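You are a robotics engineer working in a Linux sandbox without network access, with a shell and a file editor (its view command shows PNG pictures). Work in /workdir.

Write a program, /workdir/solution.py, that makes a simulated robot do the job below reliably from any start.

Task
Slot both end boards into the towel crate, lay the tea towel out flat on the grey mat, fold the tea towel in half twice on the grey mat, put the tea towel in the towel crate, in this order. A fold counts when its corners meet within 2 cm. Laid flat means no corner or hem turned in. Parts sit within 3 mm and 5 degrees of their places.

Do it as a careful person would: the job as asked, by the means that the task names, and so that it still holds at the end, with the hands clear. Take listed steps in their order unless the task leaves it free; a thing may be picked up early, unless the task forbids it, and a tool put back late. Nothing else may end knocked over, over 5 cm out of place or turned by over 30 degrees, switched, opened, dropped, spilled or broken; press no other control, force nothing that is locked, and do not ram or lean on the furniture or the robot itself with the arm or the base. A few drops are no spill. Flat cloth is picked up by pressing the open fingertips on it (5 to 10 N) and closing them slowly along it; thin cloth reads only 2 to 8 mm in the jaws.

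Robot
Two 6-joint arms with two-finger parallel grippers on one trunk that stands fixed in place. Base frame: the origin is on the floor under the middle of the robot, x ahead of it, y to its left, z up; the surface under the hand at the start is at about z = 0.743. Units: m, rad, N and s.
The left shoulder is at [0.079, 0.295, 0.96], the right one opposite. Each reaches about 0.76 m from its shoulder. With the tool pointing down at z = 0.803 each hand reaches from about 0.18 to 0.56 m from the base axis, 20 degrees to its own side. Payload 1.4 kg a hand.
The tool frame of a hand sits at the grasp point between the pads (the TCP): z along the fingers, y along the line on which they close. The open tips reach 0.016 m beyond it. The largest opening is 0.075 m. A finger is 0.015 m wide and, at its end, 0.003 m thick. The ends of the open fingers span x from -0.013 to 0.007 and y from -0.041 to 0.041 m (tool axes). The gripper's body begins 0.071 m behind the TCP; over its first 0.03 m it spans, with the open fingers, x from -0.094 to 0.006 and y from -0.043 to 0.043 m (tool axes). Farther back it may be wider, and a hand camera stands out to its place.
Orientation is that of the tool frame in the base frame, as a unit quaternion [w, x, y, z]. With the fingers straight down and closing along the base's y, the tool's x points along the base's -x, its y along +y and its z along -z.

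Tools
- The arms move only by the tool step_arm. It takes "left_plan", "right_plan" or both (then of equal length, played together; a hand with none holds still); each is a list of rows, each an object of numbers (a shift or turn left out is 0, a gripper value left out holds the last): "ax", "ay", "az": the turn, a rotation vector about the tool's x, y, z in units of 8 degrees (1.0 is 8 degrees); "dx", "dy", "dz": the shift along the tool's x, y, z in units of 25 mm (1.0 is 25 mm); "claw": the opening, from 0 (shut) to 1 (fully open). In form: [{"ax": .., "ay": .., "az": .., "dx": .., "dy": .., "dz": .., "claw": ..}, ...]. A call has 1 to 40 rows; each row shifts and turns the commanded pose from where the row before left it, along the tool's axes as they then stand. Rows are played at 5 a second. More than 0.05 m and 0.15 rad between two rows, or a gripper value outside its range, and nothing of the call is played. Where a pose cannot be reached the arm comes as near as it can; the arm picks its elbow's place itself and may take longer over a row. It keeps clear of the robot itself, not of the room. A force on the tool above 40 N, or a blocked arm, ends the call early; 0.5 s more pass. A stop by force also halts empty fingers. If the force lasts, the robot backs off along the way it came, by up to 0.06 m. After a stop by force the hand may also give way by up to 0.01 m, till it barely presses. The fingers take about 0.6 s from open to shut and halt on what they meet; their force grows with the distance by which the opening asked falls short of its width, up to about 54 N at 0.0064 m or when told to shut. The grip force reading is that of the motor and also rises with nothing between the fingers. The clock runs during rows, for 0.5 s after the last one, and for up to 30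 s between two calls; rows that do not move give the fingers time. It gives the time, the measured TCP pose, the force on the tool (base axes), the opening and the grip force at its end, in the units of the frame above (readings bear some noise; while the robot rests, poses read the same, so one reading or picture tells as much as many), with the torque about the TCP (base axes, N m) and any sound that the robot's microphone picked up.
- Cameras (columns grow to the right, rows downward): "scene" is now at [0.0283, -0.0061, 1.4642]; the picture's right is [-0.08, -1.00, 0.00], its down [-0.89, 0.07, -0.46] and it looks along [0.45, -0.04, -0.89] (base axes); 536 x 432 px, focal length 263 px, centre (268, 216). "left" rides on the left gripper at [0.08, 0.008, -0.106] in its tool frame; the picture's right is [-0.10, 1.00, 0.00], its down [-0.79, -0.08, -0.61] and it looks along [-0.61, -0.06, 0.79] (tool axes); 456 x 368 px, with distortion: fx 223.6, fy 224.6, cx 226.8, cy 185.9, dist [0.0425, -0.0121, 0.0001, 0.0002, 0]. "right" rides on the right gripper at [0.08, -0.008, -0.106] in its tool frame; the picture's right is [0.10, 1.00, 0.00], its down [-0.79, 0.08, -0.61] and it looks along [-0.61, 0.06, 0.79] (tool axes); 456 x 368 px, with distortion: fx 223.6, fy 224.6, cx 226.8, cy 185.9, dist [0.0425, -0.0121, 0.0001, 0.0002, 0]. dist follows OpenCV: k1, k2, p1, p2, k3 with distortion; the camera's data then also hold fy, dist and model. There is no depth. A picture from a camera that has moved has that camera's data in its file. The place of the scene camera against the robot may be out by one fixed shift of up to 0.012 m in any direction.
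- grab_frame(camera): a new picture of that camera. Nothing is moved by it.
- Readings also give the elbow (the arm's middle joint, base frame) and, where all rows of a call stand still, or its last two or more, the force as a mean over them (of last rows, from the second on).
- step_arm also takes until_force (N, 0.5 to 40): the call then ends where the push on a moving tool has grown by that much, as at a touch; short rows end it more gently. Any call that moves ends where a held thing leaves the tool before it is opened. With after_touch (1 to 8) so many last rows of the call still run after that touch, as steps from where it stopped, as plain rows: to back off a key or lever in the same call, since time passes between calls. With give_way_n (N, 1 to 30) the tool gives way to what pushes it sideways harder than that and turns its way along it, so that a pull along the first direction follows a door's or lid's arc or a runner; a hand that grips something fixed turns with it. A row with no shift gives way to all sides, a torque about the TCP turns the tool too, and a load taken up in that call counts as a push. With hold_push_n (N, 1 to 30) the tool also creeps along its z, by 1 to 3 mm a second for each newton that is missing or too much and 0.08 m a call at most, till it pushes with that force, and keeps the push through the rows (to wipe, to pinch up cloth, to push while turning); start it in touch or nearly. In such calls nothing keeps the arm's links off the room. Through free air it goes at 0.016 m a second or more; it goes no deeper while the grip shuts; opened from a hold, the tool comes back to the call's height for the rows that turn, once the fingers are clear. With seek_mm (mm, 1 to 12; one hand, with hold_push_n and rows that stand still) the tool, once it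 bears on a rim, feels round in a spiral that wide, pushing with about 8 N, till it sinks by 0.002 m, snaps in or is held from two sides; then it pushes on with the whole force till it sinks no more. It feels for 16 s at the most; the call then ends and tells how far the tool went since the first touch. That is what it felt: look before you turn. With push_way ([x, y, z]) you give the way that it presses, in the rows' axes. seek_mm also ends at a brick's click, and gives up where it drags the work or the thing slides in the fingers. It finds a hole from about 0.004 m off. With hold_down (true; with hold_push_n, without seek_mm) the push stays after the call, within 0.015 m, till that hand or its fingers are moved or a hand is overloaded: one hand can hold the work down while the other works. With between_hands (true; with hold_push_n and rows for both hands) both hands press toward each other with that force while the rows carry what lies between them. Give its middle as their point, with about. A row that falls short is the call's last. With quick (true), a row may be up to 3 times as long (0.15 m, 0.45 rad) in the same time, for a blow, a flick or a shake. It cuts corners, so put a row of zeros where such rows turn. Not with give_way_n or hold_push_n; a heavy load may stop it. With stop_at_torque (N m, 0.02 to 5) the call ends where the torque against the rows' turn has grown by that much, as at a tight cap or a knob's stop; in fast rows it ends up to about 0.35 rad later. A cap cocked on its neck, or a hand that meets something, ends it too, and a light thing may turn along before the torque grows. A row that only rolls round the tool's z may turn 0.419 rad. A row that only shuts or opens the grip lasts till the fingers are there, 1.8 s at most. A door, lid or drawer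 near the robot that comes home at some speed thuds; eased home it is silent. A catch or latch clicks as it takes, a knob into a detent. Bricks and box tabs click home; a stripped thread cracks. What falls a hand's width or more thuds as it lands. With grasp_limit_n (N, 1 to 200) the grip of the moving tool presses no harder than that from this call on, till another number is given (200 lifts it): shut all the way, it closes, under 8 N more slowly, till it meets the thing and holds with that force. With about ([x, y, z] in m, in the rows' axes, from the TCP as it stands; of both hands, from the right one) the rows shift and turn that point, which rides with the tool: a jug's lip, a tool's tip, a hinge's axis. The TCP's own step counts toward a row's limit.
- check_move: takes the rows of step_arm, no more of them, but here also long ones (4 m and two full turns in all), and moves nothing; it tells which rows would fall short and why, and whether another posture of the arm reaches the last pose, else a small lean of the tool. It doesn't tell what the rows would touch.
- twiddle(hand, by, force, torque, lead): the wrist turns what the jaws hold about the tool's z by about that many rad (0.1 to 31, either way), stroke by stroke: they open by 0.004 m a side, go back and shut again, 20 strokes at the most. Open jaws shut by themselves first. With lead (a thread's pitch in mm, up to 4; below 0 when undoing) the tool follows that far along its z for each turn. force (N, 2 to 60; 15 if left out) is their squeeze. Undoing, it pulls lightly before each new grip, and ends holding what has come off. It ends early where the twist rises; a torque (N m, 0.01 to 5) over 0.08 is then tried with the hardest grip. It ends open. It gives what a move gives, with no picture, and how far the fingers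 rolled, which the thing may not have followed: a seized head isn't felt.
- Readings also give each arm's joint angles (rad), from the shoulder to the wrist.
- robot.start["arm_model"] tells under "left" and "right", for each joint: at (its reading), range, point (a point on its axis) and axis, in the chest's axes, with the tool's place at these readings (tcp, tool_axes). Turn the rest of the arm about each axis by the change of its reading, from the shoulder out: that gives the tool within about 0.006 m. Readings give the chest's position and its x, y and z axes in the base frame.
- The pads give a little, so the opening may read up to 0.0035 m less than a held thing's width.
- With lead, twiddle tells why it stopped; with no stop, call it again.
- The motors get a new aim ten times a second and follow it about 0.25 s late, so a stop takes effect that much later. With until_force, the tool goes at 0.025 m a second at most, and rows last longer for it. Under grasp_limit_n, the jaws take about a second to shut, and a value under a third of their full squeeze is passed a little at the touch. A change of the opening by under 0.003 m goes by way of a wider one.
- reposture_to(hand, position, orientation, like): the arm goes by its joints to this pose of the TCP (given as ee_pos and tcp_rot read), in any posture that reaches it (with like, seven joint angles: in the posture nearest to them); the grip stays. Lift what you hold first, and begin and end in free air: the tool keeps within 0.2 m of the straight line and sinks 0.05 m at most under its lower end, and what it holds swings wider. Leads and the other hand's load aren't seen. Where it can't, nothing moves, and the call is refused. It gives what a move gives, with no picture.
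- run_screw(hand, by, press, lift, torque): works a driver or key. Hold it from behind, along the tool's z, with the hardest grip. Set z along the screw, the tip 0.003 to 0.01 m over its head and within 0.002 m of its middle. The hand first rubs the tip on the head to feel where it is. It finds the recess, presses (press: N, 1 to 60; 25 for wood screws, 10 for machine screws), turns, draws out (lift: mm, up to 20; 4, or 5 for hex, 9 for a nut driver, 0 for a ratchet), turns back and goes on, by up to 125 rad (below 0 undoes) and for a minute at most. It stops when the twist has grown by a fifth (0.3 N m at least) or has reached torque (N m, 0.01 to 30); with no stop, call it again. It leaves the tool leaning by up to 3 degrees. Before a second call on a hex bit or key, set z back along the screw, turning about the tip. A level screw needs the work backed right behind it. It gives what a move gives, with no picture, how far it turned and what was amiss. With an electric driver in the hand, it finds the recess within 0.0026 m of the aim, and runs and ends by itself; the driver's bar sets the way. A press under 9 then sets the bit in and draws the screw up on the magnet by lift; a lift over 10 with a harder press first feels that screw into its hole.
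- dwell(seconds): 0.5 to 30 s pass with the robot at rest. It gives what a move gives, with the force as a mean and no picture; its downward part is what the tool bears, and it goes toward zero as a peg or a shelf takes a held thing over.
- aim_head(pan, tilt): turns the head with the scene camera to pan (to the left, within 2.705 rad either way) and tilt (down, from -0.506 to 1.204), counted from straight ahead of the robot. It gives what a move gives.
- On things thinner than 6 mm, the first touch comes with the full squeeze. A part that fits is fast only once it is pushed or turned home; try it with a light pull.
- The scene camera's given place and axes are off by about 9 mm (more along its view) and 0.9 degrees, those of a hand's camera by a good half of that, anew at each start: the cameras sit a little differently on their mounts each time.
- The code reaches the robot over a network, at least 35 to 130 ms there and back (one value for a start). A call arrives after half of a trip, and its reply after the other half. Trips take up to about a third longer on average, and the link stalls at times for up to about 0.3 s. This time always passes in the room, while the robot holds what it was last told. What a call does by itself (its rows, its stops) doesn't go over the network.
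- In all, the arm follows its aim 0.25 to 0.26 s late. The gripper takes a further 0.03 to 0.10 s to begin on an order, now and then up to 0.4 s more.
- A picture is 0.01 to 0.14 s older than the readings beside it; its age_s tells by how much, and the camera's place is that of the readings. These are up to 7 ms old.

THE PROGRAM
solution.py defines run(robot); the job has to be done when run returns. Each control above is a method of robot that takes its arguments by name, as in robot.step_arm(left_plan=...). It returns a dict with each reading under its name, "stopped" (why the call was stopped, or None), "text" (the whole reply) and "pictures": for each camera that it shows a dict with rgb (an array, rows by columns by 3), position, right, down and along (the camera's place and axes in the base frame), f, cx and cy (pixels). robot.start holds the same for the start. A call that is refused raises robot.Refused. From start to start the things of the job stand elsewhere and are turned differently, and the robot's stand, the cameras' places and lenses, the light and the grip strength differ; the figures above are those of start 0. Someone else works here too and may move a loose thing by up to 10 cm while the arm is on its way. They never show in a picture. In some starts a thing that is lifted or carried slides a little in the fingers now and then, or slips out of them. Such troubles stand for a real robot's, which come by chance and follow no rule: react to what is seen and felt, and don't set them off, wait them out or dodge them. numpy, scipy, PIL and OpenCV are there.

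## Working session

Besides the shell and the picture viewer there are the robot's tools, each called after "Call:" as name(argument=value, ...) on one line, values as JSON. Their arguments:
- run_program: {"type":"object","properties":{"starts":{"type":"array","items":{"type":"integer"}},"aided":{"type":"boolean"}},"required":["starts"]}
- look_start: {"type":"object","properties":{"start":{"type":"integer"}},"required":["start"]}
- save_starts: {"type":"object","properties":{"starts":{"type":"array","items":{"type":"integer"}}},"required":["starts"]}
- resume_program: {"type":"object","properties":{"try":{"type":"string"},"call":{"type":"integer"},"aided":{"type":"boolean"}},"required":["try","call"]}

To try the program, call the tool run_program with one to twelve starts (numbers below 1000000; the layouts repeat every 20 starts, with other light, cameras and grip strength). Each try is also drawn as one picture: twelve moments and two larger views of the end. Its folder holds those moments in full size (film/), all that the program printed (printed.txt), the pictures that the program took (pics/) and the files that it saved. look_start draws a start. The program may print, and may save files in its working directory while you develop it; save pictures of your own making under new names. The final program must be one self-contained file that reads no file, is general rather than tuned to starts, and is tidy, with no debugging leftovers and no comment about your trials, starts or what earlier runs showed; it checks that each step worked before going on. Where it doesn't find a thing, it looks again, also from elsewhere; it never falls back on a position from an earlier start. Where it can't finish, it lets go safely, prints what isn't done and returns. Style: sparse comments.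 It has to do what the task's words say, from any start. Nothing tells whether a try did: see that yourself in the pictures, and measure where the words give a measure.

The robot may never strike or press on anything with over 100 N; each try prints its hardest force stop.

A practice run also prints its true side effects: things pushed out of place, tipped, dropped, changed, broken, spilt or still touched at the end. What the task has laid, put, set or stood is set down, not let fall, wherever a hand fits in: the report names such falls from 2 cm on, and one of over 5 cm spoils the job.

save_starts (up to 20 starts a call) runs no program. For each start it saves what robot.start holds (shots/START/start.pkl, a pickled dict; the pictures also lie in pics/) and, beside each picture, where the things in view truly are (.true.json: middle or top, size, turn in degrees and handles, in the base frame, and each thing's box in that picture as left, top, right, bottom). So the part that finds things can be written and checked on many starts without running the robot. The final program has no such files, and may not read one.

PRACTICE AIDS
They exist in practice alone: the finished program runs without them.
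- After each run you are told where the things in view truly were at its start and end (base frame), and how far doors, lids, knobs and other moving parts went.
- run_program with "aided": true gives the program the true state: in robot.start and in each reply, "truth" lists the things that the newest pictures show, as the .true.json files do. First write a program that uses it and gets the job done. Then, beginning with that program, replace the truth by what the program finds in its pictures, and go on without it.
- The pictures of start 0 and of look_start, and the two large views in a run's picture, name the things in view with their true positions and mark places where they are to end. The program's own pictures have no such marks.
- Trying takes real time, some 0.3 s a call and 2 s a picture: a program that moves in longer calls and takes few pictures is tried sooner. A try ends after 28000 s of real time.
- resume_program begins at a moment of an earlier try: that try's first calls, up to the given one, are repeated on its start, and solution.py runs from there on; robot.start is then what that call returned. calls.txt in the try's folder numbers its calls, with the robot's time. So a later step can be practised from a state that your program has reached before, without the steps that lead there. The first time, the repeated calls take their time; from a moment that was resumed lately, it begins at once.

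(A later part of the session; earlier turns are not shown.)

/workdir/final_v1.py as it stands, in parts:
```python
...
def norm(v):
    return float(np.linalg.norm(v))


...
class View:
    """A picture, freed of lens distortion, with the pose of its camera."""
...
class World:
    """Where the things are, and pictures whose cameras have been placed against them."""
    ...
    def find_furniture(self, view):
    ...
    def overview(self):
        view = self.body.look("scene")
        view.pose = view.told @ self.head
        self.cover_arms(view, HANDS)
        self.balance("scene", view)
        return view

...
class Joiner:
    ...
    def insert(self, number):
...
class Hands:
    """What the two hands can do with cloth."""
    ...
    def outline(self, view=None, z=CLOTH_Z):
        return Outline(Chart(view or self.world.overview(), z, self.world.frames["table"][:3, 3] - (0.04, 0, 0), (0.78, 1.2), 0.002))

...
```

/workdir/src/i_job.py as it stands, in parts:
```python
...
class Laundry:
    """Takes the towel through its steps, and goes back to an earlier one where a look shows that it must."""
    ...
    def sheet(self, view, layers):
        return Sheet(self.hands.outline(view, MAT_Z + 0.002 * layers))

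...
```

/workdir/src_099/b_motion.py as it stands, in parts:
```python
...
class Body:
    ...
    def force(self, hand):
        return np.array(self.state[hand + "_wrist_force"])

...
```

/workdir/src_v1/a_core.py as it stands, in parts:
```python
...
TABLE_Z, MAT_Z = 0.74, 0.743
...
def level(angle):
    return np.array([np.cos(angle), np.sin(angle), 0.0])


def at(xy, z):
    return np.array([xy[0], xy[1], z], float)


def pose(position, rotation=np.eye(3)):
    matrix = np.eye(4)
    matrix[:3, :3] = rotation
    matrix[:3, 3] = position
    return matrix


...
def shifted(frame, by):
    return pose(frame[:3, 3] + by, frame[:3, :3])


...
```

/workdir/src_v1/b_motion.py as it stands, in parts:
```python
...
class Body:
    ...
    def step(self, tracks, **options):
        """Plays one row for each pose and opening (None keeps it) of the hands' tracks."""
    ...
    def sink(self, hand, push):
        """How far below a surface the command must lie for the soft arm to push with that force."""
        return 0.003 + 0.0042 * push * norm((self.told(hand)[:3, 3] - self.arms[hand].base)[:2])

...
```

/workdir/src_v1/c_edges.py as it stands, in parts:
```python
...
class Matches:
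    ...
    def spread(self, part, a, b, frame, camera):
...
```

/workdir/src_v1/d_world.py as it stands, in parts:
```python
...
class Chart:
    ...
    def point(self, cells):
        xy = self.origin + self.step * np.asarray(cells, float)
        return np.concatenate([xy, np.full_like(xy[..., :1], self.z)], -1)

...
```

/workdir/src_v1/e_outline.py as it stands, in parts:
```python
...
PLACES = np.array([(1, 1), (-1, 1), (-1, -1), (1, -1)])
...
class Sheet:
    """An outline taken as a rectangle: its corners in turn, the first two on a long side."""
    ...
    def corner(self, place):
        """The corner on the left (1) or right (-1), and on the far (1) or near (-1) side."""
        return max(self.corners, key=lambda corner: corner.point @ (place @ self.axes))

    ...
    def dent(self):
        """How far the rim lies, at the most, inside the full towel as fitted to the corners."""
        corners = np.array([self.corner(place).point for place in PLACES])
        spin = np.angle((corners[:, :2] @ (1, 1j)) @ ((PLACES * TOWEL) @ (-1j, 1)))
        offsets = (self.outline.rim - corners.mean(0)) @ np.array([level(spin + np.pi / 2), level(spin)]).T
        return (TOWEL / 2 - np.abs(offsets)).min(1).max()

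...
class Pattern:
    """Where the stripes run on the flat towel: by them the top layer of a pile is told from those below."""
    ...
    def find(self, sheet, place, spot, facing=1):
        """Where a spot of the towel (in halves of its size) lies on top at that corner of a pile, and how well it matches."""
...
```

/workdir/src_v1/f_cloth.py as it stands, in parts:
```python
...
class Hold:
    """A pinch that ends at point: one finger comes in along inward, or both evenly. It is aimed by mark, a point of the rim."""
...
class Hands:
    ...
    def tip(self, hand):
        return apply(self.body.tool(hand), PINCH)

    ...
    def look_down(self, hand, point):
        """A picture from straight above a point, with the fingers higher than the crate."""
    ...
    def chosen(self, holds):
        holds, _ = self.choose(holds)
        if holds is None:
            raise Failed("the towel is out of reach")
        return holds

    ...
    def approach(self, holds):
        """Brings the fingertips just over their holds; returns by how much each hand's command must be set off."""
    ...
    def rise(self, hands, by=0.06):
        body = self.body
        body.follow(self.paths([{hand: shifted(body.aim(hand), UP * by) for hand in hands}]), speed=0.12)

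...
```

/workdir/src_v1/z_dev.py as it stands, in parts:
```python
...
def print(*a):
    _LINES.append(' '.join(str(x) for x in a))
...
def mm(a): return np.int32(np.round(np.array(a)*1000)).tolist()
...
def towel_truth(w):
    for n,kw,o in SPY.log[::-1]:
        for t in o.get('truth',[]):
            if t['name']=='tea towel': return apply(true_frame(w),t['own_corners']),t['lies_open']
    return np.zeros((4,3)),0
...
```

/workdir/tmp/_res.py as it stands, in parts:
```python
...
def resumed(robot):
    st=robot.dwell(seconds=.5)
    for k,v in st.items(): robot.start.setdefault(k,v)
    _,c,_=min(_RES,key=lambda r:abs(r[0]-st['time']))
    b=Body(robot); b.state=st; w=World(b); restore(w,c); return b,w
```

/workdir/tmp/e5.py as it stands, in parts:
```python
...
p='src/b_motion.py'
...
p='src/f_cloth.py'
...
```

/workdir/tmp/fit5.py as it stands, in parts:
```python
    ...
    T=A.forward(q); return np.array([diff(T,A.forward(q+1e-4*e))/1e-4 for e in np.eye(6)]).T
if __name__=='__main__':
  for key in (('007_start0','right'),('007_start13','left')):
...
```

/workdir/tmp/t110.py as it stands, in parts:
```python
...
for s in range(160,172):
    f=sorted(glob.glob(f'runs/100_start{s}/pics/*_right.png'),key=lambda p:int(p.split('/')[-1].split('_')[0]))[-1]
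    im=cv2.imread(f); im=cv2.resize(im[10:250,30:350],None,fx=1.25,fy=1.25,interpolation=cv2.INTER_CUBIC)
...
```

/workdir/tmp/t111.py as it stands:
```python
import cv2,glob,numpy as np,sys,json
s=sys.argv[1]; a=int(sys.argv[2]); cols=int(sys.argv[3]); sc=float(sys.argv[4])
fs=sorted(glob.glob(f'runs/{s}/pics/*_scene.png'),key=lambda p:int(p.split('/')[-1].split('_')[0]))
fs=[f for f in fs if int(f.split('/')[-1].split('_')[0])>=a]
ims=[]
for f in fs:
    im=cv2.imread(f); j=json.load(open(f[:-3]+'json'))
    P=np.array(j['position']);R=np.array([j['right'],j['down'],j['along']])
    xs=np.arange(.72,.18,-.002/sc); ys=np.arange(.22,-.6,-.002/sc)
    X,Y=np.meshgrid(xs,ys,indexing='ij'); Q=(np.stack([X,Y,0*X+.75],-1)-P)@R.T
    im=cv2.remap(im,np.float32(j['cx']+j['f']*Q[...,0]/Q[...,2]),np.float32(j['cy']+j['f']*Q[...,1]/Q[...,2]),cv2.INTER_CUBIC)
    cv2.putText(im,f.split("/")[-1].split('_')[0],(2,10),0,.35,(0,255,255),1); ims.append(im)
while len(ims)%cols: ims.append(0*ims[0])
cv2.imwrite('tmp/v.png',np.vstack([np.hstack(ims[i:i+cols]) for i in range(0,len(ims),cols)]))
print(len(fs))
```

Call:
resume_program(try="101_start161", call=286, aided=true)

```text
start 161: the program ran to its end; ended at 612 s after 74 calls; force stops 0; side effects: none; picture: runs/102_start161/film.png
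truly, at the start (base frame, m): end board middle [0.223, 0.329, 0.778], turned -82.0 degrees; end board middle [0.273, 0.336, 0.778], turned -82.0 degrees; tea towel middle [0.498, 0.309, 0.759], its own corners [[0.451, 0.386, 0.741], [0.403, 0.274, 0.741], [0.595, 0.3, 0.741], [0.554, 0.376, 0.741]], 24% lying open; grey mat top [0.445, -0.07, 0.743], turned -90.0 degrees; towel crate top [0.405, -0.465, 0.748], turned -90.0 degrees; board rest middle [0.248, 0.332, 0.75], turned -82.0 degrees
truly, at the end (base frame, m): end board middle [0.24, -0.465, 0.781], turned 90.0 degrees; end board middle [0.57, -0.466, 0.781], turned -90.0 degrees; tea towel middle [0.406, -0.473, 0.752], its own corners [[0.494, -0.378, 0.756], [0.492, -0.378, 0.755], [0.491, -0.376, 0.752], [0.487, -0.375, 0.749]], 26% lying open; grey mat top [0.445, -0.07, 0.743], turned -90.0 degrees; towel crate top [0.405, -0.465, 0.748], turned -90.0 degrees; towel crate middle [0.405, -0.465, 0.77], turned -90.0 degrees; board rest middle [0.247, 0.332, 0.75], turned -82.0 degrees
! 5 start [[480, -397, 778], [474, -388, 756], [480, -386, 751], [475, -385, 749]] (13, 32)
! [[-0.0, 1.0, 0.0], [1.0, 0.0, -0.09], [-0.09, -0.0, -1.0]]
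! 2 [(-20, -20, [-20.1, -21.5, -0.9], 1), (-60, -20, [-59.4, -20.7, -1.8], 2), (-40, -20, [-40.2, -22.2, -1.7], 1), (-30, -20, [-30.0, -23.5, -1.1], 0), (-20, -20, [-20.5, -22.0, -1.4], 1), (-12, -20, [-12.1, -21.5, -1.0], 2), (-6, -20, [-6.5, -22.4, -1.7], 1), (0, -20, [0.0, -22.7, -1.8], 1), (6, -20, [5.4, -22.0, -1.9], 1), (14, -20, [12.9, -21.3, -2.6], 2), (22, -20, [21.0, -21.7, -1.4], 0), (-12, -20, [-12.0, -19.7, -1.2], 2), (-40, -20, [-39.4, -20.9, -0.9], 1), (-40, -40, [-39.8, -40.9, -2.5], 1), (-12, -40, [-12.2, -42.3, -1.6], 2), (-12, -20, [-11.0, -20.9, -1.4], 2)]
! 5 [(-20, -20, [-18.5, -20.1, -2.2], 6), (-60, -20, [-58.3, -20.9, -3.0], 6), (-40, -20, [-39.5, -20.4, -2.5], 5), (-30, -20, [-28.8, -19.9, -2.4], 5), (-20, -20, [-19.3, -21.2, -2.4], 5), (-12, -20, [-11.2, -21.7, -1.8], 4), (-6, -20, [-5.1, -20.1, -2.4], 5), (0, -20, [1.0, -20.6, -3.1], 6), (6, -20, [6.9, -20.6, -6.1], 4), (14, -20, [13.8, -19.9, -5.8], 2), (22, -20, [21.3, -19.5, -5.8], 2), (-12, -20, [-10.2, -19.6, -2.3], 5), (-40, -20, [-37.8, -19.8, -2.5], 6), (-40, -40, [-38.6, -39.9, -3.9], 4), (-12, -40, [-10.6, -41.8, -2.6], 6), (-12, -20, [-11.8, -21.3, -2.2], 6)]
! 74 end [[483, -388, 756], [481, -388, 755], [480, -386, 752], [476, -385, 749]] (8, 10)
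wall 194 cpu 2
```

```bash
cd /workdir; cat > tmp/x20.py <<'E'

def run(robot):
    b,w=resumed(robot)
    La=Laundry(w); H=La.hands
    centre=La.sheet(La.look(),6).centre
    def look(t):
        H.look_down("right", centre + (0.03, 0.05, 0)); c=towel_truth(w)[0]; print('!',SPY.n,t,mm(c),spread(c)); return c
    c=look('start'); k=at(c[c[:,2].argmin()],MAT_Z+0.012)
    hold=Hold(k-(0.02,0.02,0),level(0),0.0,even=True); hold.point[2]=k[2]
    hold=H.chosen({'right':[hold]})['right']
    print('!',np.round(hold.rotation,2).tolist())
    off=H.approach({'right':hold})['right']
    for push in (9,):
        low=-b.sink('right',push); out=[]
        for dx,dy in [(-20,-70),(-20,-70),(-20,-60),(-20,-50),(-20,-40),(-20,-30),(-20,-22),(-20,-14),(-20,-6),(20,-14),(20,-14),(20,-40),(20,-40),(20,-70),(-20,-70),(-20,-70),(-20,-14),(-20,-14)]:
            s=off+np.array([dx+20,dy+20,0])/1000
            b.step({'right':[(shifted(hold.pose(1,r),s),None) for r in (0,0.01,0.01,0,low,low)]})
            out.append((dx,dy,np.round((H.tip('right')-k)*1000,1).tolist(),round(b.force('right')[2])))
            b.step({'right':[(shifted(hold.pose(1,r),s),None) for r in (0.01,)]})
        print('!',push,out)
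    H.rise(['right']); look('end')
E
./mkres tmp/x20.py 089_start1:21
```

```text
(no output)
```

Call:
resume_program(try="089_start1", call=311, aided=true)

```text
start 1: the program ran to its end; ended at 627 s after 25 calls; force stops 1, the hardest at 40 N; side effects: none; picture: runs/103_start1/film.png
truly, at the start (base frame, m): end board middle [0.223, 0.329, 0.778], turned -82.0 degrees; end board middle [0.273, 0.336, 0.778], turned -82.0 degrees; tea towel middle [0.498, 0.309, 0.759], its own corners [[0.451, 0.386, 0.741], [0.403, 0.274, 0.741], [0.595, 0.3, 0.741], [0.554, 0.376, 0.741]], 24% lying open; grey mat top [0.445, -0.07, 0.743], turned -90.0 degrees; towel crate top [0.405, -0.465, 0.748], turned -90.0 degrees; board rest middle [0.248, 0.332, 0.75], turned -82.0 degrees
truly, at the end (base frame, m): end board middle [0.234, -0.469, 0.781], turned 90.0 degrees; end board middle [0.565, -0.473, 0.781], turned -90.0 degrees; tea towel middle [0.399, -0.471, 0.754], its own corners [[0.476, -0.364, 0.759], [0.479, -0.376, 0.752], [0.482, -0.374, 0.754], [0.48, -0.387, 0.761]], 25% lying open; grey mat top [0.445, -0.07, 0.743], turned -90.0 degrees; towel crate top [0.4, -0.47, 0.748], turned -91.0 degrees; towel crate middle [0.4, -0.47, 0.77], turned -91.0 degrees; board rest middle [0.247, 0.332, 0.75], turned -82.0 degrees
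! 4 start [[478, -356, 761], [480, -368, 752], [484, -366, 755], [482, -380, 762]] (24, 24)
! [[-0.0, 1.0, 0.0], [1.0, 0.0, -0.09], [-0.09, -0.0, -1.0]]
CRASH Traceback (most recent call last):
  File "solution.py", line 2399, in run
    try: _run(SPY)
         ~~~~^^^^^
  File "solution.py", line 2370, in run
    b.step({'right':[(shifted(hold.pose(1,r),s),None) for r in (0,0.01,0.01,0,low,low)]})
    ~~~~~~^^^^^^^^^^^^^^^^^^^^^^^^^^^^^^^^^^^^^^^^^^^^^^^^^^^^^^^^^^^^^^^^^^^^^^^^^^^^^^^
  File "solution.py", line 373, in step
    raise Failed(reason)
<run_path>.Failed: stopped in row 6 (right hand): the force on the tool passed its limit at 40 N (the readings are from after the stop); the commanded pose is now the measured one

wall 59 cpu 1
```

```bash
cd /workdir; python3 - <<'E'
import pickle,numpy as np
L=pickle.load(open('runs/103_start1/log.pkl','rb'))
for i,(n,kw,o) in enumerate(L):
    if n=='step_arm' and len(kw.get('right_plan',[]))>=6: print(i,np.round(np.array(o['right_ee_pos'])*1000,1),o['right_wrist_force'])
E
```

```text
3 [ 434.7 -453.4  858.3] [0.9, -1.4, 1.9]
5 [ 458.6 -393.3  824.7] [0.8, 0.3, 1.1]
7 [ 459.8 -444.2  768.2] [-0.4, 0.6, 6.4]
9 [ 459.3 -444.7  768.1] [-4.3, 2.6, 8.6]
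11 [ 459.5 -435.2  768.3] [-1.8, -0.1, 7.6]
13 [ 459.  -425.2  767.7] [-2.2, -0.4, 8.8]
15 [ 459.  -414.8  768.1] [-0.4, -0.9, 7.4]
17 [ 459.3 -404.7  767.7] [-1.2, 0.2, 6.2]
19 [ 460.1 -395.8  767.7] [-1.4, 0.5, 7.2]
21 [ 458.9 -387.5  767.1] [-1.3, -0.1, 7.5]
23 [ 459.1 -379.8  767. ] [-1.6, 0.6, 6.7]
25 [ 497.6 -388.5  764.9] [-0.9, 0.6, -0.1]
```

```bash
cd /workdir; grep -v -E "(step_arm|grab_frame|aim_head)$" runs/100_start1*/calls.txt | head -20; grep -h "failed" runs/099_*/out.txt | cut -c1-170; cat src/g_spread.py
```

```text
[89 127s] failed the first board does not find its slots
[102 158s] failed the left hand has missed the first board
[113 139s] failed the first board does not find its slots
[81 147s] failed the first board has slipped out of the hand
[91 170s] failed the first board has slipped out of the hand
[155 252s] failed the first board does not find its slots
[207 330s] failed the first board does not find its slots


# ---------------------------------------------------------------- laying the towel out

def corner_holds(corner, hem=None):
    """Holds that pinch a corner, best across a given hem: a pleat that runs askew to the threads puckers the cloth."""
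    holds = []
    for side in (-1, 0, 1):
        inward = level(heading(corner.inward) + side * np.pi / 4)
        aside = level(heading(corner.inward) - side * np.pi / 4) * (0.012 if side else 0.003)
        cost = 1.2 * (side == 0) if hem is None else 4 * abs(inward @ hem)
        holds.append(Hold(corner.point + 0.05 * inward + aside, inward, 0.042, corner, cost))
    return holds


def inner_holds(outline, rim_point):
    """Wide holds just inside a point of the rim, best along the threads."""
    near = outline.points[np.linalg.norm(outline.points - rim_point, axis=1) < 0.06]
    mark = Corner(rim_point, unit(near.mean(0) - rim_point), 0.0)
    threads = np.angle(outline.weave(rim_point + 0.03 * mark.inward, 0.048)) / 4
    ways = [level(threads + eighth * np.pi / 4) for eighth in range(8)]
    return [Hold(rim_point + (0.024 + 0.01 * way @ mark.inward) * mark.inward + 0.03 * way, way, 0.06, mark,
                 1.6 - 0.3 * way @ mark.inward + eighth % 2) for eighth, way in enumerate(ways) if way @ mark.inward >= 0]


def rough_holds(outline, rim_point):
    corners = [corner for corner in outline.corners if corner.quality > 0.4 and norm(corner.point - rim_point) < 0.04]
    return sum(map(corner_holds, corners), inner_holds(outline, rim_point))


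class Spreader:
    """Opens the towel by hanging it from ever better holds and drawing it over the mat."""

    def __init__(self, hands):
        self.hands, self.world, self.body = hands, hands.world, hands.body
        self.middle = self.world.frames["mat"][:3, 3] + (-0.025, 0.005, 0)
        self.chance = np.random.default_rng(0)
        self.ways, self.shares = [], []

    def take_anywhere(self, outline):
        """Pinches the clearest corner, or else a place that sticks out far."""
        centre, best = outline.points.mean(0), (None, np.inf)
        places = [(corner.point, 6 * corner.quality) for corner in outline.corners if corner.quality > 0.45]
        places += [(outline.rim[(outline.rim @ level(angle)).argmax()], 0.0) for angle in np.arange(8) * np.pi / 4]
        for point, worth in places:
            hand = HANDS[int(point[1] < 0)]
            holds, cost = self.hands.choose({hand: rough_holds(outline, point)})
            worth += 40 * min(norm(point - centre), 0.13)
            cost += 2 * abs(norm((point - self.body.arms[hand].base)[:2]) - 0.4) - worth + self.chance.random()
            best = min(best, (holds, cost), key=lambda option: option[1])
        if best[0] is None:
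            raise Failed("the towel is out of reach")
        self.hands.pinch(best[0])
        return next(iter(best[0]))

    def take_outmost(self, hand, outline, angle):
        """Pinches the towel where it reaches farthest toward a heading, or near there."""
        for turned in (0, 0.5, -0.5, 1, -1):
            holds, _ = self.hands.choose({hand: rough_holds(outline, outline.rim[(outline.rim @ level(angle + turned)).argmax()])})
            if holds:
                return self.hands.pinch(holds)
        raise Failed("the towel is out of reach")

    def hang(self, hand):
        """How far the towel hangs down from a hand."""
        view = self.world.overview()
        eye, tip = view.pose[:3, 3], self.hands.tip(hand)
        lowest = self.hands.outline(view).points[:, 0].min(initial=1.0)
        length = tip[2] - eye[2] + (eye[2] - CLOTH_Z) * (tip[0] - eye[0]) / (lowest - eye[0])
        note('hang', length, mm(tip[2] - towel_truth(self.world)[0][:, 2]))
        return length

    def trail(self, hand):
        """Hangs the towel from one hand and draws it over the mat; the other hand takes the corner that trails."""
        hands, side, y = self.hands, SIDE[hand], self.middle[1]
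        start = hands.tip(hand)
        hands.carry({hand: [at(start, max(start[2], 0.9)), (0.45, (start[1] + y + side * 0.2) / 2, 1.13), (0.46, y + side * 0.1, 1.27),
                            (0.46, y - side * 0.06, 1.25)]}, {hand: downward(-side * 0.7)}, 0.22)
        scale = np.clip(self.hang(hand) / 0.5, 0.6, 1)
        line = ((0.46, -0.06, 0.507), (0.46, 0.09, 0.447), (0.44, 0.26, 0.327), (0.42, 0.39, 0.177))
        hands.carry({hand: [(x, y + side * scale * aside, MAT_Z + scale * rise) for x, aside, rise in line]}, {hand: downward()}, 0.17)
        for _ in range(3):
            outline, tip = hands.outline(), hands.tip(hand)
            short = side * y - (side * outline.rim[:, 1]).min()
            if short < 0.0 or abs(tip[1]) > 0.5:
                break
            hands.carry({hand: [tip + (0, side * (short + 0.04), 0)]}, {hand: downward()}, 0.12)
        self.take_outmost(OTHER[hand], outline, -side * np.pi / 2)

    def drape(self):
        """Hangs the towel taut between both hands and lays it over the mat toward the robot; returns its span."""
        hands, (x, y, _) = self.hands, self.middle
        half = max(hands.span() / 2 - 0.003, 0.08)
        hands.swing({hand: np.array([x + 0.04, y + SIDE[hand] * half, 1.1]) for hand in HANDS}, dict.fromkeys(HANDS, downward()))
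        span = hands.tauten()
        goals = {hand: Hold((x - 0.135, y + 0.01 + SIDE[hand] * min(span, 0.46) / 2), level(0), 0) for hand in HANDS}
        for goal in goals.values():
            goal.rotation = downward()
        hands.lay(goals, skimming(level(np.pi), TOWEL[1] - 0.03, 0.09, 0.04))
        return span

    def neighbour(self, outline):
        """The hand that is to change its hold, and its corner: the end of a long hem that runs on top to the other hand."""
        options = []
        for hand, corner in itertools.product(HANDS, outline.corners):
            hem = at(self.hands.tip(OTHER[hand]), CLOTH_Z) - corner.point
            if hem[0] < -0.09 and norm(hem) > 0.33:
                inside = np.cross(UP, unit(hem)) * np.sign(np.cross(hem, corner.inward)[2])
                weave = outline.weave(corner.point + hem / 2 + 0.045 * inside, 0.055)
                options.append(((weave * np.exp(-4j * heading(hem))).real + 0.5 * corner.quality, hand, corner))
        note('neighbours', [(round(a, 2), h, mm(c.point[:2]), round(c.quality, 2)) for a, h, c in options])
        return max(options, key=lambda option: option[0], default=(0, None, None))[1:]

    def open_up(self, outline, top=None):
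        """One try to get from any heap, or a bundle's top corner, by way of two opposite corners to a towel that lies about open."""
        hands, self.ways, self.shares = self.hands, [True], []
        holds = top is not None and hands.choose({"right": inner_holds(outline, top)})[0]
        if holds:
            hands.pinch(holds)
        self.trail("right" if holds else self.take_anywhere(outline))
        if self.drape() > 0.39:
            outline = hands.outline()
            hand, corner = self.neighbour(outline)
            if hand and outline.area < 0.73 * TOWEL.prod():
                hands.let_go([hand])
                hands.pinch(hands.chosen({hand: rough_holds(outline, corner.point)}))
                self.drape()
        hands.let_go(HANDS)

    def hem_holds(self, sheet, hem):
        """The best holds of both hands on the ends of a hem, and their cost."""
        along = unit(hem[1].point - hem[0].point)
        holds = {corner: corner_holds(corner, along) if corner.quality > 0.2 else rough_holds(sheet.outline, corner.point)
                 for corner in hem}
        options = [self.hands.choose({hand: holds[corner] for hand, corner in zip(HANDS, ends)})
                   for ends in (hem, hem[::-1]) if unit(ends[1].point - ends[0].point)[1] < 0.3]
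        return min(options, key=lambda option: option[1])

    def relay(self, sheet):
        """Takes a long hem by its corners and lays the towel down anew, toward the robot or, more smoothly, away from it."""
        hands, options = self.hands, []
        for hem in sheet.sides[::2]:
            holds, cost = self.hem_holds(sheet, hem)
            if holds:
                left, right = (holds[hand].mark.point for hand in HANDS)
                toward, quality = bool(np.cross(left - right, UP) @ (sheet.centre - left) > 0), min(corner.quality for corner in hem)
                repeats = len(list(itertools.takewhile(lambda way: way == toward, reversed(self.ways))))
                options.append((0.3 * cost - quality + 0.9 * repeats + 0.3 * self.chance.random(), toward, holds))
        if not options:
            return self.open_up(sheet.outline)
        _, toward, holds = min(options, key=lambda option: option[0])
        note('relay', toward)
        hands.pinch(holds)
        self.lay_out(holds, toward)

    def lay_out(self, holds, toward):
        hands, way = self.hands, level(np.pi * toward)
        self.ways.append(toward)
        hands.rise(HANDS, 0.025)
        goals = conveying(holds, self.middle + (0, 0.005, 0) + way * (0.15 if toward else 0.132), np.pi / 2, hands.tauten(0.006) + 0.005)
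        goals = hands.choose({hand: [goal] for hand, goal in goals.items()})[0] or goals
        hands.lay(goals, laying(way, (0.39 if toward else 0.31, 0.285), (0.25, 0.235), (0.065, 0.07), (0.015, 0.05)))
        hands.unpinch(goals)

    def open_strip(self, strip):
        """Undoes the first fold; holds well inside the corners take the upper layer alone."""
        hands = self.hands
        points = [strip.corner(place).point - place * (0.06, 0.058) @ strip.axes for place in PLACES[:2]]
        hands.pinch(hands.chosen({hand: [Hold(point, strip.axes[0], 0.045, even=True)] for hand, point in zip(HANDS, points)}))
        self.ways.append(True)
        self.drape()
        hands.let_go(HANDS)

    def improve(self, sheet):
        """Lays a towel that is mostly open anew as long as that leads anywhere, or else begins from one corner."""
        self.shares.append(sheet.share)
        stuck = len(self.shares) > 9 or len(self.shares) > 4 and max(self.shares[-3:]) < 0.855
        if not stuck and (sheet.share > 0.6 or sheet.lengths.max() > 0.4 and sheet.square > 0.1):
            self.relay(sheet)
        else:
            self.open_up(sheet.outline)

    def put_down(self):
        """Lays whatever is held on the mat and lets go."""
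        hands = self.hands
        held = [hand for hand in HANDS if hands.holds(hand)]
        if len(held) == 1 and hands.tip(held[0])[2] > 0.8:
            hand = held[0]
            hands.let_go([OTHER[hand]])
            self.body.park([OTHER[hand]])
            line = np.linspace((0.45, self.middle[1] - SIDE[hand] * 0.06, 1.05), (0.42, self.middle[1] + SIDE[hand] * 0.12, 0.77), 4)
            hands.carry({hand: [at(hands.tip(hand), max(hands.tip(hand)[2], 0.95)), *line]}, {hand: downward()})
        elif held and max(hands.tip(hand)[2] for hand in held) > 0.8:
            self.drape()
        hands.let_go(HANDS)
```

```bash
cd /workdir; ./py tmp/t111.py 100_start171 100 9 0.43
```

```text
55
```

View /workdir/tmp/v.png

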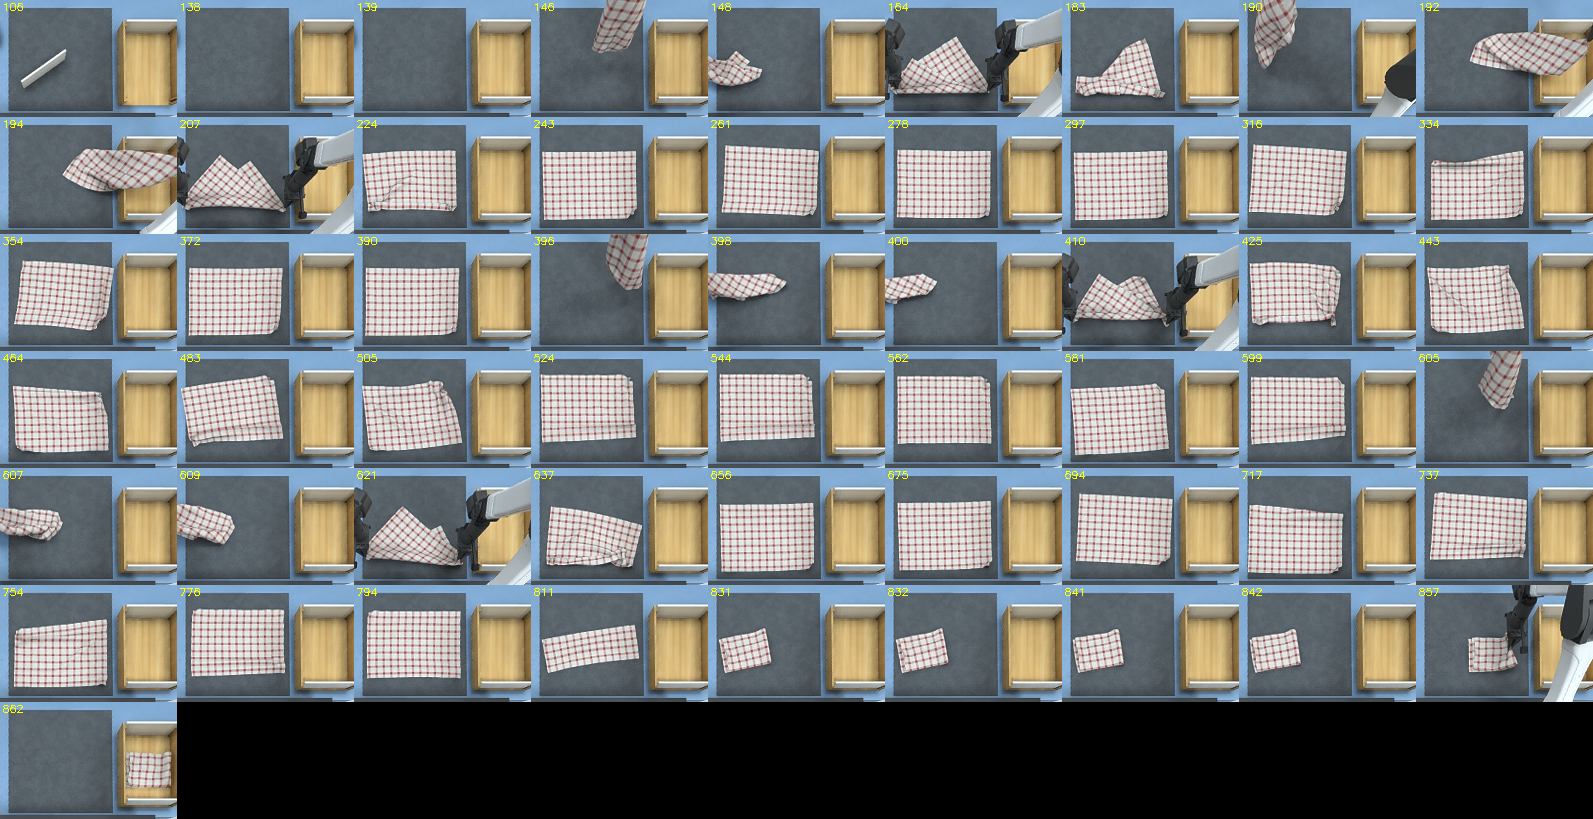

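```bash
cd /workdir; cat > tmp/t112.py <<'E'
import cv2,glob,numpy as np,sys,json
run=sys.argv[1]
def top(f,step=.0012,xr=(.66,.2),yr=(.2,-.33)):
    im=cv2.imread(f); j=json.load(open(f[:-3]+'json'))
    P=np.array(j['position']);R=np.array([j['right'],j['down'],j['along']])
    X,Y=np.meshgrid(np.arange(*xr,-step),np.arange(*yr,-step),indexing='ij'); Q=(np.stack([X,Y,0*X+.745],-1)-P)@R.T
    return cv2.remap(im,np.float32(j['cx']+j['f']*Q[...,0]/Q[...,2]),np.float32(j['cy']+j['f']*Q[...,1]/Q[...,2]),cv2.INTER_CUBIC)
def shape(f):
    im=top(f,.002).astype(int); m=(im[...,2]>im[...,0]*1.0+25)&(im[...,2]>im[...,1]+25)&(abs(im[...,1]-im[...,0])<25)
    m=cv2.morphologyEx(m.astype('u1'),cv2.MORPH_CLOSE,np.ones((21,21)))
    if m.sum()<100: return 0,0,0
    r=sorted(cv2.minAreaRect(cv2.findNonZero(m))[1]); return r[1]*2,r[0]*2,m.sum()*4/438/317
ims=[]
for d in sorted(glob.glob(f'runs/{run}_start*')):
    fs=sorted(glob.glob(f'{d}/pics/*_scene.png'),key=lambda p:int(p.split('/')[-1].split('_')[0]))
    S=[shape(f) for f in fs]
    k=[i for i in range(1,len(fs)) if S[i][0]>380 and 110<S[i][1]<190 and S[i-1][2]>.7]
    if not k: print(d,'none'); continue
    i=k[-1]-1+int(sys.argv[2]); im=top(fs[i],.00133); cv2.putText(im,d[-3:]+' '+fs[i].split('/')[-1],(2,12),0,.45,(0,255,255),1); ims.append(im)
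while len(ims)%4: ims.append(0*ims[0])
cv2.imwrite('tmp/v.png',np.vstack([np.hstack(ims[i:i+4]) for i in range(0,len(ims),4)]))
E
./py tmp/t112.py 100 0
```

```text
(no output)
```

View /workdir/tmp/v.png

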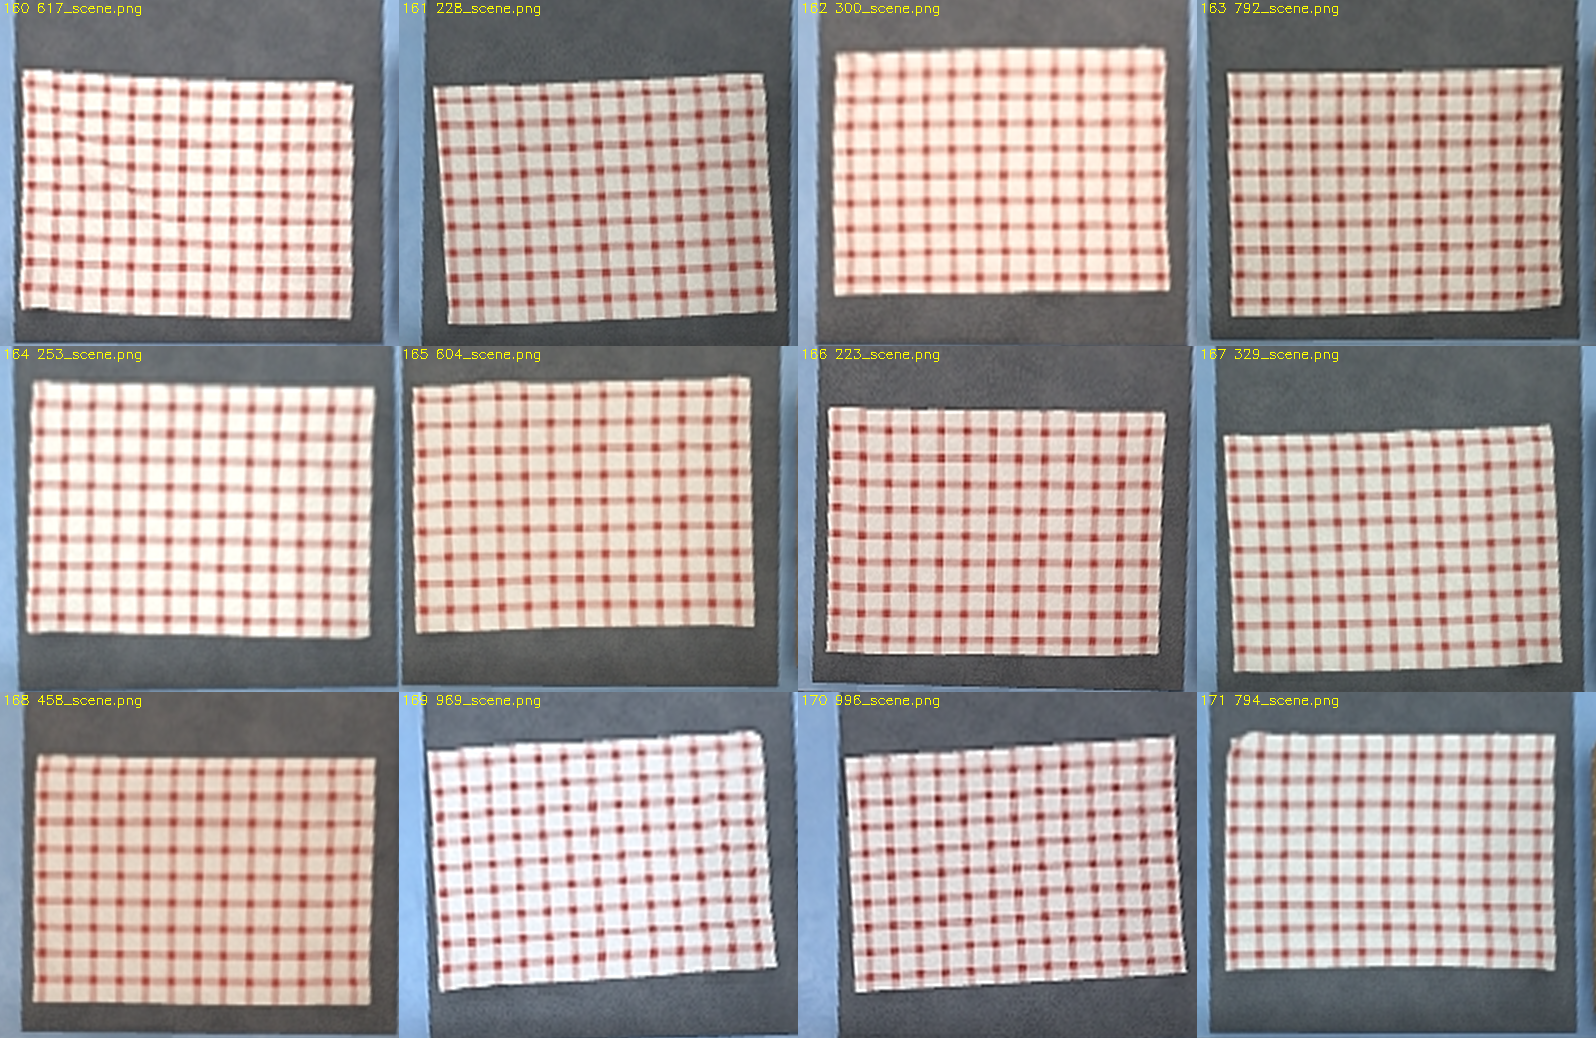

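```bash
cd /workdir; cat src/e_outline.py; cat > tmp/t113.py <<'E'
import sys,glob,json; sys.path.insert(0,'.')
from final_v1 import *
def V(f):
    j=json.load(open(f[:-3]+'json')); j['rgb']=cv2.imread(f)[...,::-1].copy(); return View(j)
class B: pass
def world(d):
    fs=sorted(glob.glob(f'{d}/pics/*_scene.png'),key=lambda p:int(p.split('/')[-1].split('_')[0]))
    w=World(B()); w.cover_arms=lambda *a:None
    for f in fs[1:3]:
        if w.find_furniture(V(f)): break
    return w,fs
def sheet(w,f,layers=1):
    w.body.look=lambda c:V(f); return Sheet(Hands(w).outline(w.overview(),MAT_Z+.002*layers))
if __name__=='__main__':
  for s,n in zip(range(160,172),(617,228,300,792,253,604,223,329,458,969,996,794)):
    d=f'runs/100_start{s}'; w,fs=world(d); sh=sheet(w,f'{d}/pics/{n}_scene.png'); P=Pattern(sh)
    print(s,'%.3f'%sh.share,'%.1f'%(1000*sh.dent()),[(round(1000*norm(sh.corner(p).point-o)),round(float(sc),2),round(sh.corner(p).quality,1)) for p in PLACES for o,sc in [P.find(sh,p,p)]])
E
./py tmp/t113.py
```

```text
# ---------------------------------------------------------------- seeing the towel

CLOTH_Z = MAT_Z + 0.002
STRIPE = 0.034
PLACES = np.array([(1, 1), (-1, 1), (-1, -1), (1, -1)])


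class Corner:
    """A corner of the towel's outline, with the way along its middle into the cloth."""

    def __init__(self, point, inward, quality):
        self.point, self.inward, self.quality = point, inward, quality


class Outline:
    """The towel in a chart: its area, its rim and those corners at which two hems meet."""

    def __init__(self, chart):
        self.chart, rgb = chart, chart.rgb
        red = reddish(rgb) & chart.seen
        warmth = rgb[..., 0] / (rgb[..., 2] + 1)
        light = ((rgb[..., 0] > 145) & (warmth > 0.87) | (rgb[..., 0] > 70) & (warmth > 1.02)) & ~wooden(rgb)
        mask = (red | light) & chart.seen & morph(red, cv2.MORPH_DILATE, 0.034 / chart.step)
        mask = ndimage.binary_fill_holes(morph(mask, cv2.MORPH_CLOSE, 0.005 / chart.step))
        labels, count = ndimage.label(morph(mask, cv2.MORPH_OPEN, 1))
        stripes = ndimage.sum(red, labels, np.arange(count + 1)) * chart.step ** 2
        self.mask = (labels > 0) & (stripes > max(1e-4, 0.05 * stripes[1:].max(initial=0)))[labels]
        self.points = chart.points[self.mask]
        self.area = len(self.points) * chart.step ** 2
        self.clear = ~morph(np.pad(~chart.seen[1:-1, 1:-1], 1, constant_values=True), cv2.MORPH_DILATE, 3)
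        contours, _ = cv2.findContours(self.mask.astype(np.uint8), cv2.RETR_EXTERNAL, cv2.CHAIN_APPROX_NONE)
        self.loops = [loop[:, 0, ::-1] for loop in contours]
        self.rim = chart.point(np.concatenate([np.zeros((0, 2)), *(loop[self.clear[tuple(loop.T)]] for loop in self.loops)]))
        self.redness = np.log((rgb[..., 0] + 4) / (rgb[..., 1] + 4))
        self.corners = [corner for loop in self.loops for corner in self.corners_of(loop)]

    def weave(self, point, radius):
        """The direction of the stripes round a point, times four, as a complex number that is 1 long where they agree."""
        offsets = (self.points - point)[:, :2]
        near = np.linalg.norm(offsets, axis=1) < radius
        if near.sum() < 20:
            return 0j
        redness = self.redness[self.mask][near]
        angles = np.linspace(0, np.pi, 24, endpoint=False)
        waves = np.exp(2j * np.pi / STRIPE * offsets[near] @ np.array([np.cos(angles), np.sin(angles)]))
        power = np.abs((redness - redness.mean()) @ waves) ** 4 + 1e-12
        return power @ np.exp(4j * angles) / power.sum()

    def nearest(self, point):
        gaps = np.linalg.norm((self.points - point)[:, :2], axis=1)
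        if gaps.min(initial=1) > 0.035:
            raise Failed("the towel is no longer where it was seen")
        return self.points[gaps.argmin()]

    def edge(self, point, inward, reach=0.04):
        """The rim near a point, as met by one who comes along inward."""
        offsets = self.points - point
        near = (np.abs(offsets @ np.cross(UP, inward)) < 0.012) & (np.abs(offsets @ inward) < reach)
        if not near.any():
            raise Failed("the towel is no longer where it was seen")
        return Corner(point + inward * (offsets[near] @ inward).min(), inward, 0.0)

    def corner_toward(self, inward):
        """The outmost corner as met by one who comes along inward; a mere point of the rim has no quality."""
        if not len(self.points):
            raise Unseen("the towel is not to be seen")
        outmost = Corner(self.points[(self.points @ inward).argmin()], inward, 0.0)
        found = [corner for corner in self.corners if corner.inward @ inward > 0.8 and norm(corner.point - outmost.point) < 0.04]
        return max([outmost, *found], key=lambda corner: corner.quality)

    def corners_of(self, loop):
        points = ndimage.gaussian_filter1d(self.chart.point(loop), 1.0, axis=0, mode="wrap")
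        run = np.r_[0, np.cumsum(np.linalg.norm(np.diff(points, axis=0), axis=1))]
        even = np.searchsorted(run, np.arange(0, run[-1], 0.002))
        points, clear = points[even], self.clear[tuple(loop[even].T)]
        if len(points) < 60:
            return
        ahead, behind = np.roll(points, -12, 0) - points, points - np.roll(points, 12, 0)
        bend = -np.arctan2(np.cross(behind, ahead)[:, 2], (behind * ahead).sum(1))
        bend *= np.sign(cv2.contourArea(np.float32(loop[:, ::-1]), True))
        for index in np.nonzero((bend > 0.9) & (bend == ndimage.maximum_filter1d(bend, 21, mode="wrap")))[0]:
            if not clear[np.arange(index - 14, index + 15) % len(points)].all():
                continue
            sides = [(index + way * np.arange(4, 22)) % len(points) for way in (1, -1)]
            sides = [points[side[clear[side]]] for side in sides]
            ways = [np.linalg.svd(side - side.mean(0))[2][0] for side in sides]
            ways = [way * np.sign(way @ (side[-1] - side[0])) for way, side in zip(ways, sides)]
            if abs(ways[0] @ ways[1]) > 0.5:
                continue
            along = np.linalg.lstsq(np.c_[ways[0], -ways[1]], sides[1].mean(0) - sides[0].mean(0), rcond=None)[0][0]
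            tip, inward = sides[0].mean(0) + along * ways[0], unit(ways[0] + ways[1])
            weave = self.weave(tip + 0.035 * inward, 0.048)
            twist = abs(np.angle(-weave * np.exp(-4j * heading(inward)))) / 4
            faults = np.array([ways[0] @ ways[1] / 0.35, twist / 0.2, norm(tip - points[index]) / 0.012, max(0.45 - abs(weave), 0) / 0.3])
            quality = float(np.exp(-faults @ faults))
            if quality > 0.1:
                yield Corner(tip, inward, quality)


class Sheet:
    """An outline taken as a rectangle: its corners in turn, the first two on a long side."""

    def __init__(self, outline):
        if not len(outline.points):
            raise Unseen("the towel is not to be seen")
        self.outline, self.centre = outline, outline.points.mean(0)
        box = cv2.boxPoints(cv2.minAreaRect(np.float32(outline.points[:, :2])))
        box = np.roll(box, int(norm(box[1] - box[0]) < norm(box[2] - box[1])), 0)
        self.corners = [outline.corner_toward(at(unit(unit(before - point) + unit(after - point)), 0))
                        for before, point, after in zip(np.roll(box, 1, 0), box, np.roll(box, -1, 0))]
        self.sides = list(zip(self.corners, self.corners[1:] + self.corners[:1]))
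        self.lengths = np.array([norm(a.point - b.point) for a, b in self.sides]).reshape(2, 2)
        self.share = outline.area / TOWEL.prod()
        self.square = min(corner.quality for corner in self.corners)
        self.size, along = np.linalg.norm(box[1:3] - box[:2], axis=1), at(unit(box[1] - box[0]), 0)
        self.axes = np.array([along, np.cross(along, UP)]) * np.sign(along[1] + 1e-9)

    def corner(self, place):
        """The corner on the left (1) or right (-1), and on the far (1) or near (-1) side."""
        return max(self.corners, key=lambda corner: corner.point @ (place @ self.axes))

    def outmost(self, way):
        return self.outline.points[(self.outline.points @ (way @ self.axes)).argmax()]

    def dent(self):
        """How far the rim lies, at the most, inside the full towel as fitted to the corners."""
        corners = np.array([self.corner(place).point for place in PLACES])
        spin = np.angle((corners[:, :2] @ (1, 1j)) @ ((PLACES * TOWEL) @ (-1j, 1)))
        offsets = (self.outline.rim - corners.mean(0)) @ np.array([level(spin + np.pi / 2), level(spin)]).T
        return (TOWEL / 2 - np.abs(offsets)).min(1).max()

    def measures(self, size, slack):
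        return (np.abs(self.lengths - size) < slack).all() and abs(self.outline.area / np.prod(size) - 1.05) < 0.22

    def breadth(self, side):
        """The mean width near the left (1) or right (-1) end."""
        depths = (self.corner(np.array([side, 1])).point - self.outline.points) @ self.axes[0] * side
        return (np.abs(depths - 0.09) < 0.04).sum() * self.outline.chart.step ** 2 / 0.08


class Pattern:
    """Where the stripes run on the flat towel: by them the top layer of a pile is told from those below."""

    STEP, PATCH, REACH = 0.001, 0.046, (-0.008, 0.05)

    def __init__(self, sheet):
        outline, waves = sheet.outline, 0
        for place in PLACES:
            corner = sheet.corner(place).point
            hems = np.array([unit(sheet.corner(place * flip).point - corner) for flip in ((-1, 1), (1, -1))])
            depths = (outline.points - corner) @ np.linalg.pinv(hems)
            near = (np.abs(depths - 0.005 - STRIPE) < STRIPE).all(1)
            redness = outline.redness[outline.mask][near]
            spots = place * (TOWEL / 2 - depths[near] + 0.002)
            waves = waves + (redness - redness.sum() / max(near.sum(), 1)) @ np.exp(2j * np.pi / STRIPE * spots)
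        self.phases = np.angle(waves)

    def find(self, sheet, place, spot, facing=1):
        """Where a spot of the towel (in halves of its size) lies on top at that corner of a pile, and how well it matches."""
        outline, start = sheet.outline, sheet.corner(place).point
        spots = spot * TOWEL / 2 - facing * np.outer(np.arange(0.004, self.PATCH, self.STEP), place)
        stripes = np.maximum(np.cos(2 * np.pi / STRIPE * spots - self.phases), -0.2)
        patch = np.float32(stripes[:, :1] + stripes[:, 1] + 0.7 * stripes[:, :1] * stripes[:, 1])
        depths = np.arange(self.REACH[0], self.REACH[1] + self.PATCH, self.STEP)
        grid, found = np.stack(np.meshgrid(depths, depths, indexing="ij"), -1), []
        for twists in itertools.product((0, -0.1, 0.1, -0.2, 0.2), repeat=2):
            inward = np.array([-side * turn(UP * twist) @ axis for side, twist, axis in zip(place, twists, sheet.axes)])
            cells = outline.chart.cell(start + (grid + 0.004) @ inward)
            redness, bare = (sample(np.float32(values), cells[..., ::-1]) for values in (outline.redness, ~outline.mask))
            scores = cv2.matchTemplate(redness, patch, cv2.TM_CCOEFF_NORMED)
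            beside = cv2.matchTemplate(bare, np.ones_like(patch), cv2.TM_CCORR) / patch.size
            merits = scores - 3 * beside - 5 * grid[:len(scores), :len(scores)].sum(-1) - 0.6 * np.square(twists).sum()
            for cell in np.argwhere(scores == ndimage.maximum_filter(scores, 21)):
                found.append((merits[tuple(cell)], start + grid[tuple(cell)] @ inward, scores[tuple(cell)]))
        return max(found, key=lambda match: match[0])[1:]
160 1.006 6.5 [(1, 0.96, 0.6), (4, 0.96, 0.8), (5, 0.97, 0.7), (1, 0.98, 0.9)]
161 1.017 4.5 [(3, 0.95, 0.8), (3, 0.96, 0.7), (3, 0.97, 0.7), (1, 0.96, 0.8)]
162 1.022 6.1 [(4, 0.95, 0.8), (2, 0.94, 0.7), (4, 0.98, 0.6), (4, 0.98, 0.9)]
163 1.023 5.0 [(3, 0.95, 0.8), (2, 0.94, 0.4), (3, 0.96, 0.6), (5, 0.97, 0.7)]
164 1.026 3.0 [(4, 0.98, 0.8), (4, 0.96, 0.8), (2, 0.98, 0.7), (4, 0.97, 0.6)]
165 1.012 3.5 [(1, 0.97, 0.9), (5, 0.97, 0.7), (4, 0.97, 0.4), (1, 0.97, 0.9)]
166 1.011 5.4 [(1, 0.97, 0.9), (3, 0.97, 0.8), (2, 0.95, 0.9), (1, 0.95, 0.9)]
167 1.014 4.5 [(3, 0.98, 0.7), (2, 0.95, 0.8), (1, 0.94, 0.8), (3, 0.96, 0.9)]
168 1.020 3.4 [(4, 0.95, 0.8), (3, 0.95, 0.8), (4, 0.98, 0.6), (1, 0.98, 0.9)]
169 1.009 4.9 [(2, 0.97, 0.9), (0, 0.96, 0.7), (1, 0.97, 0.9), (3, 0.97, 0.8)]
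170 1.013 4.6 [(3, 0.96, 0.9), (2, 0.95, 0.9), (2, 0.97, 0.7), (2, 0.97, 0.8)]
171 1.008 7.0 [(7, 0.96, 0.0), (6, 0.97, 0.8), (2, 0.97, 0.7), (4, 0.97, 0.8)]
```

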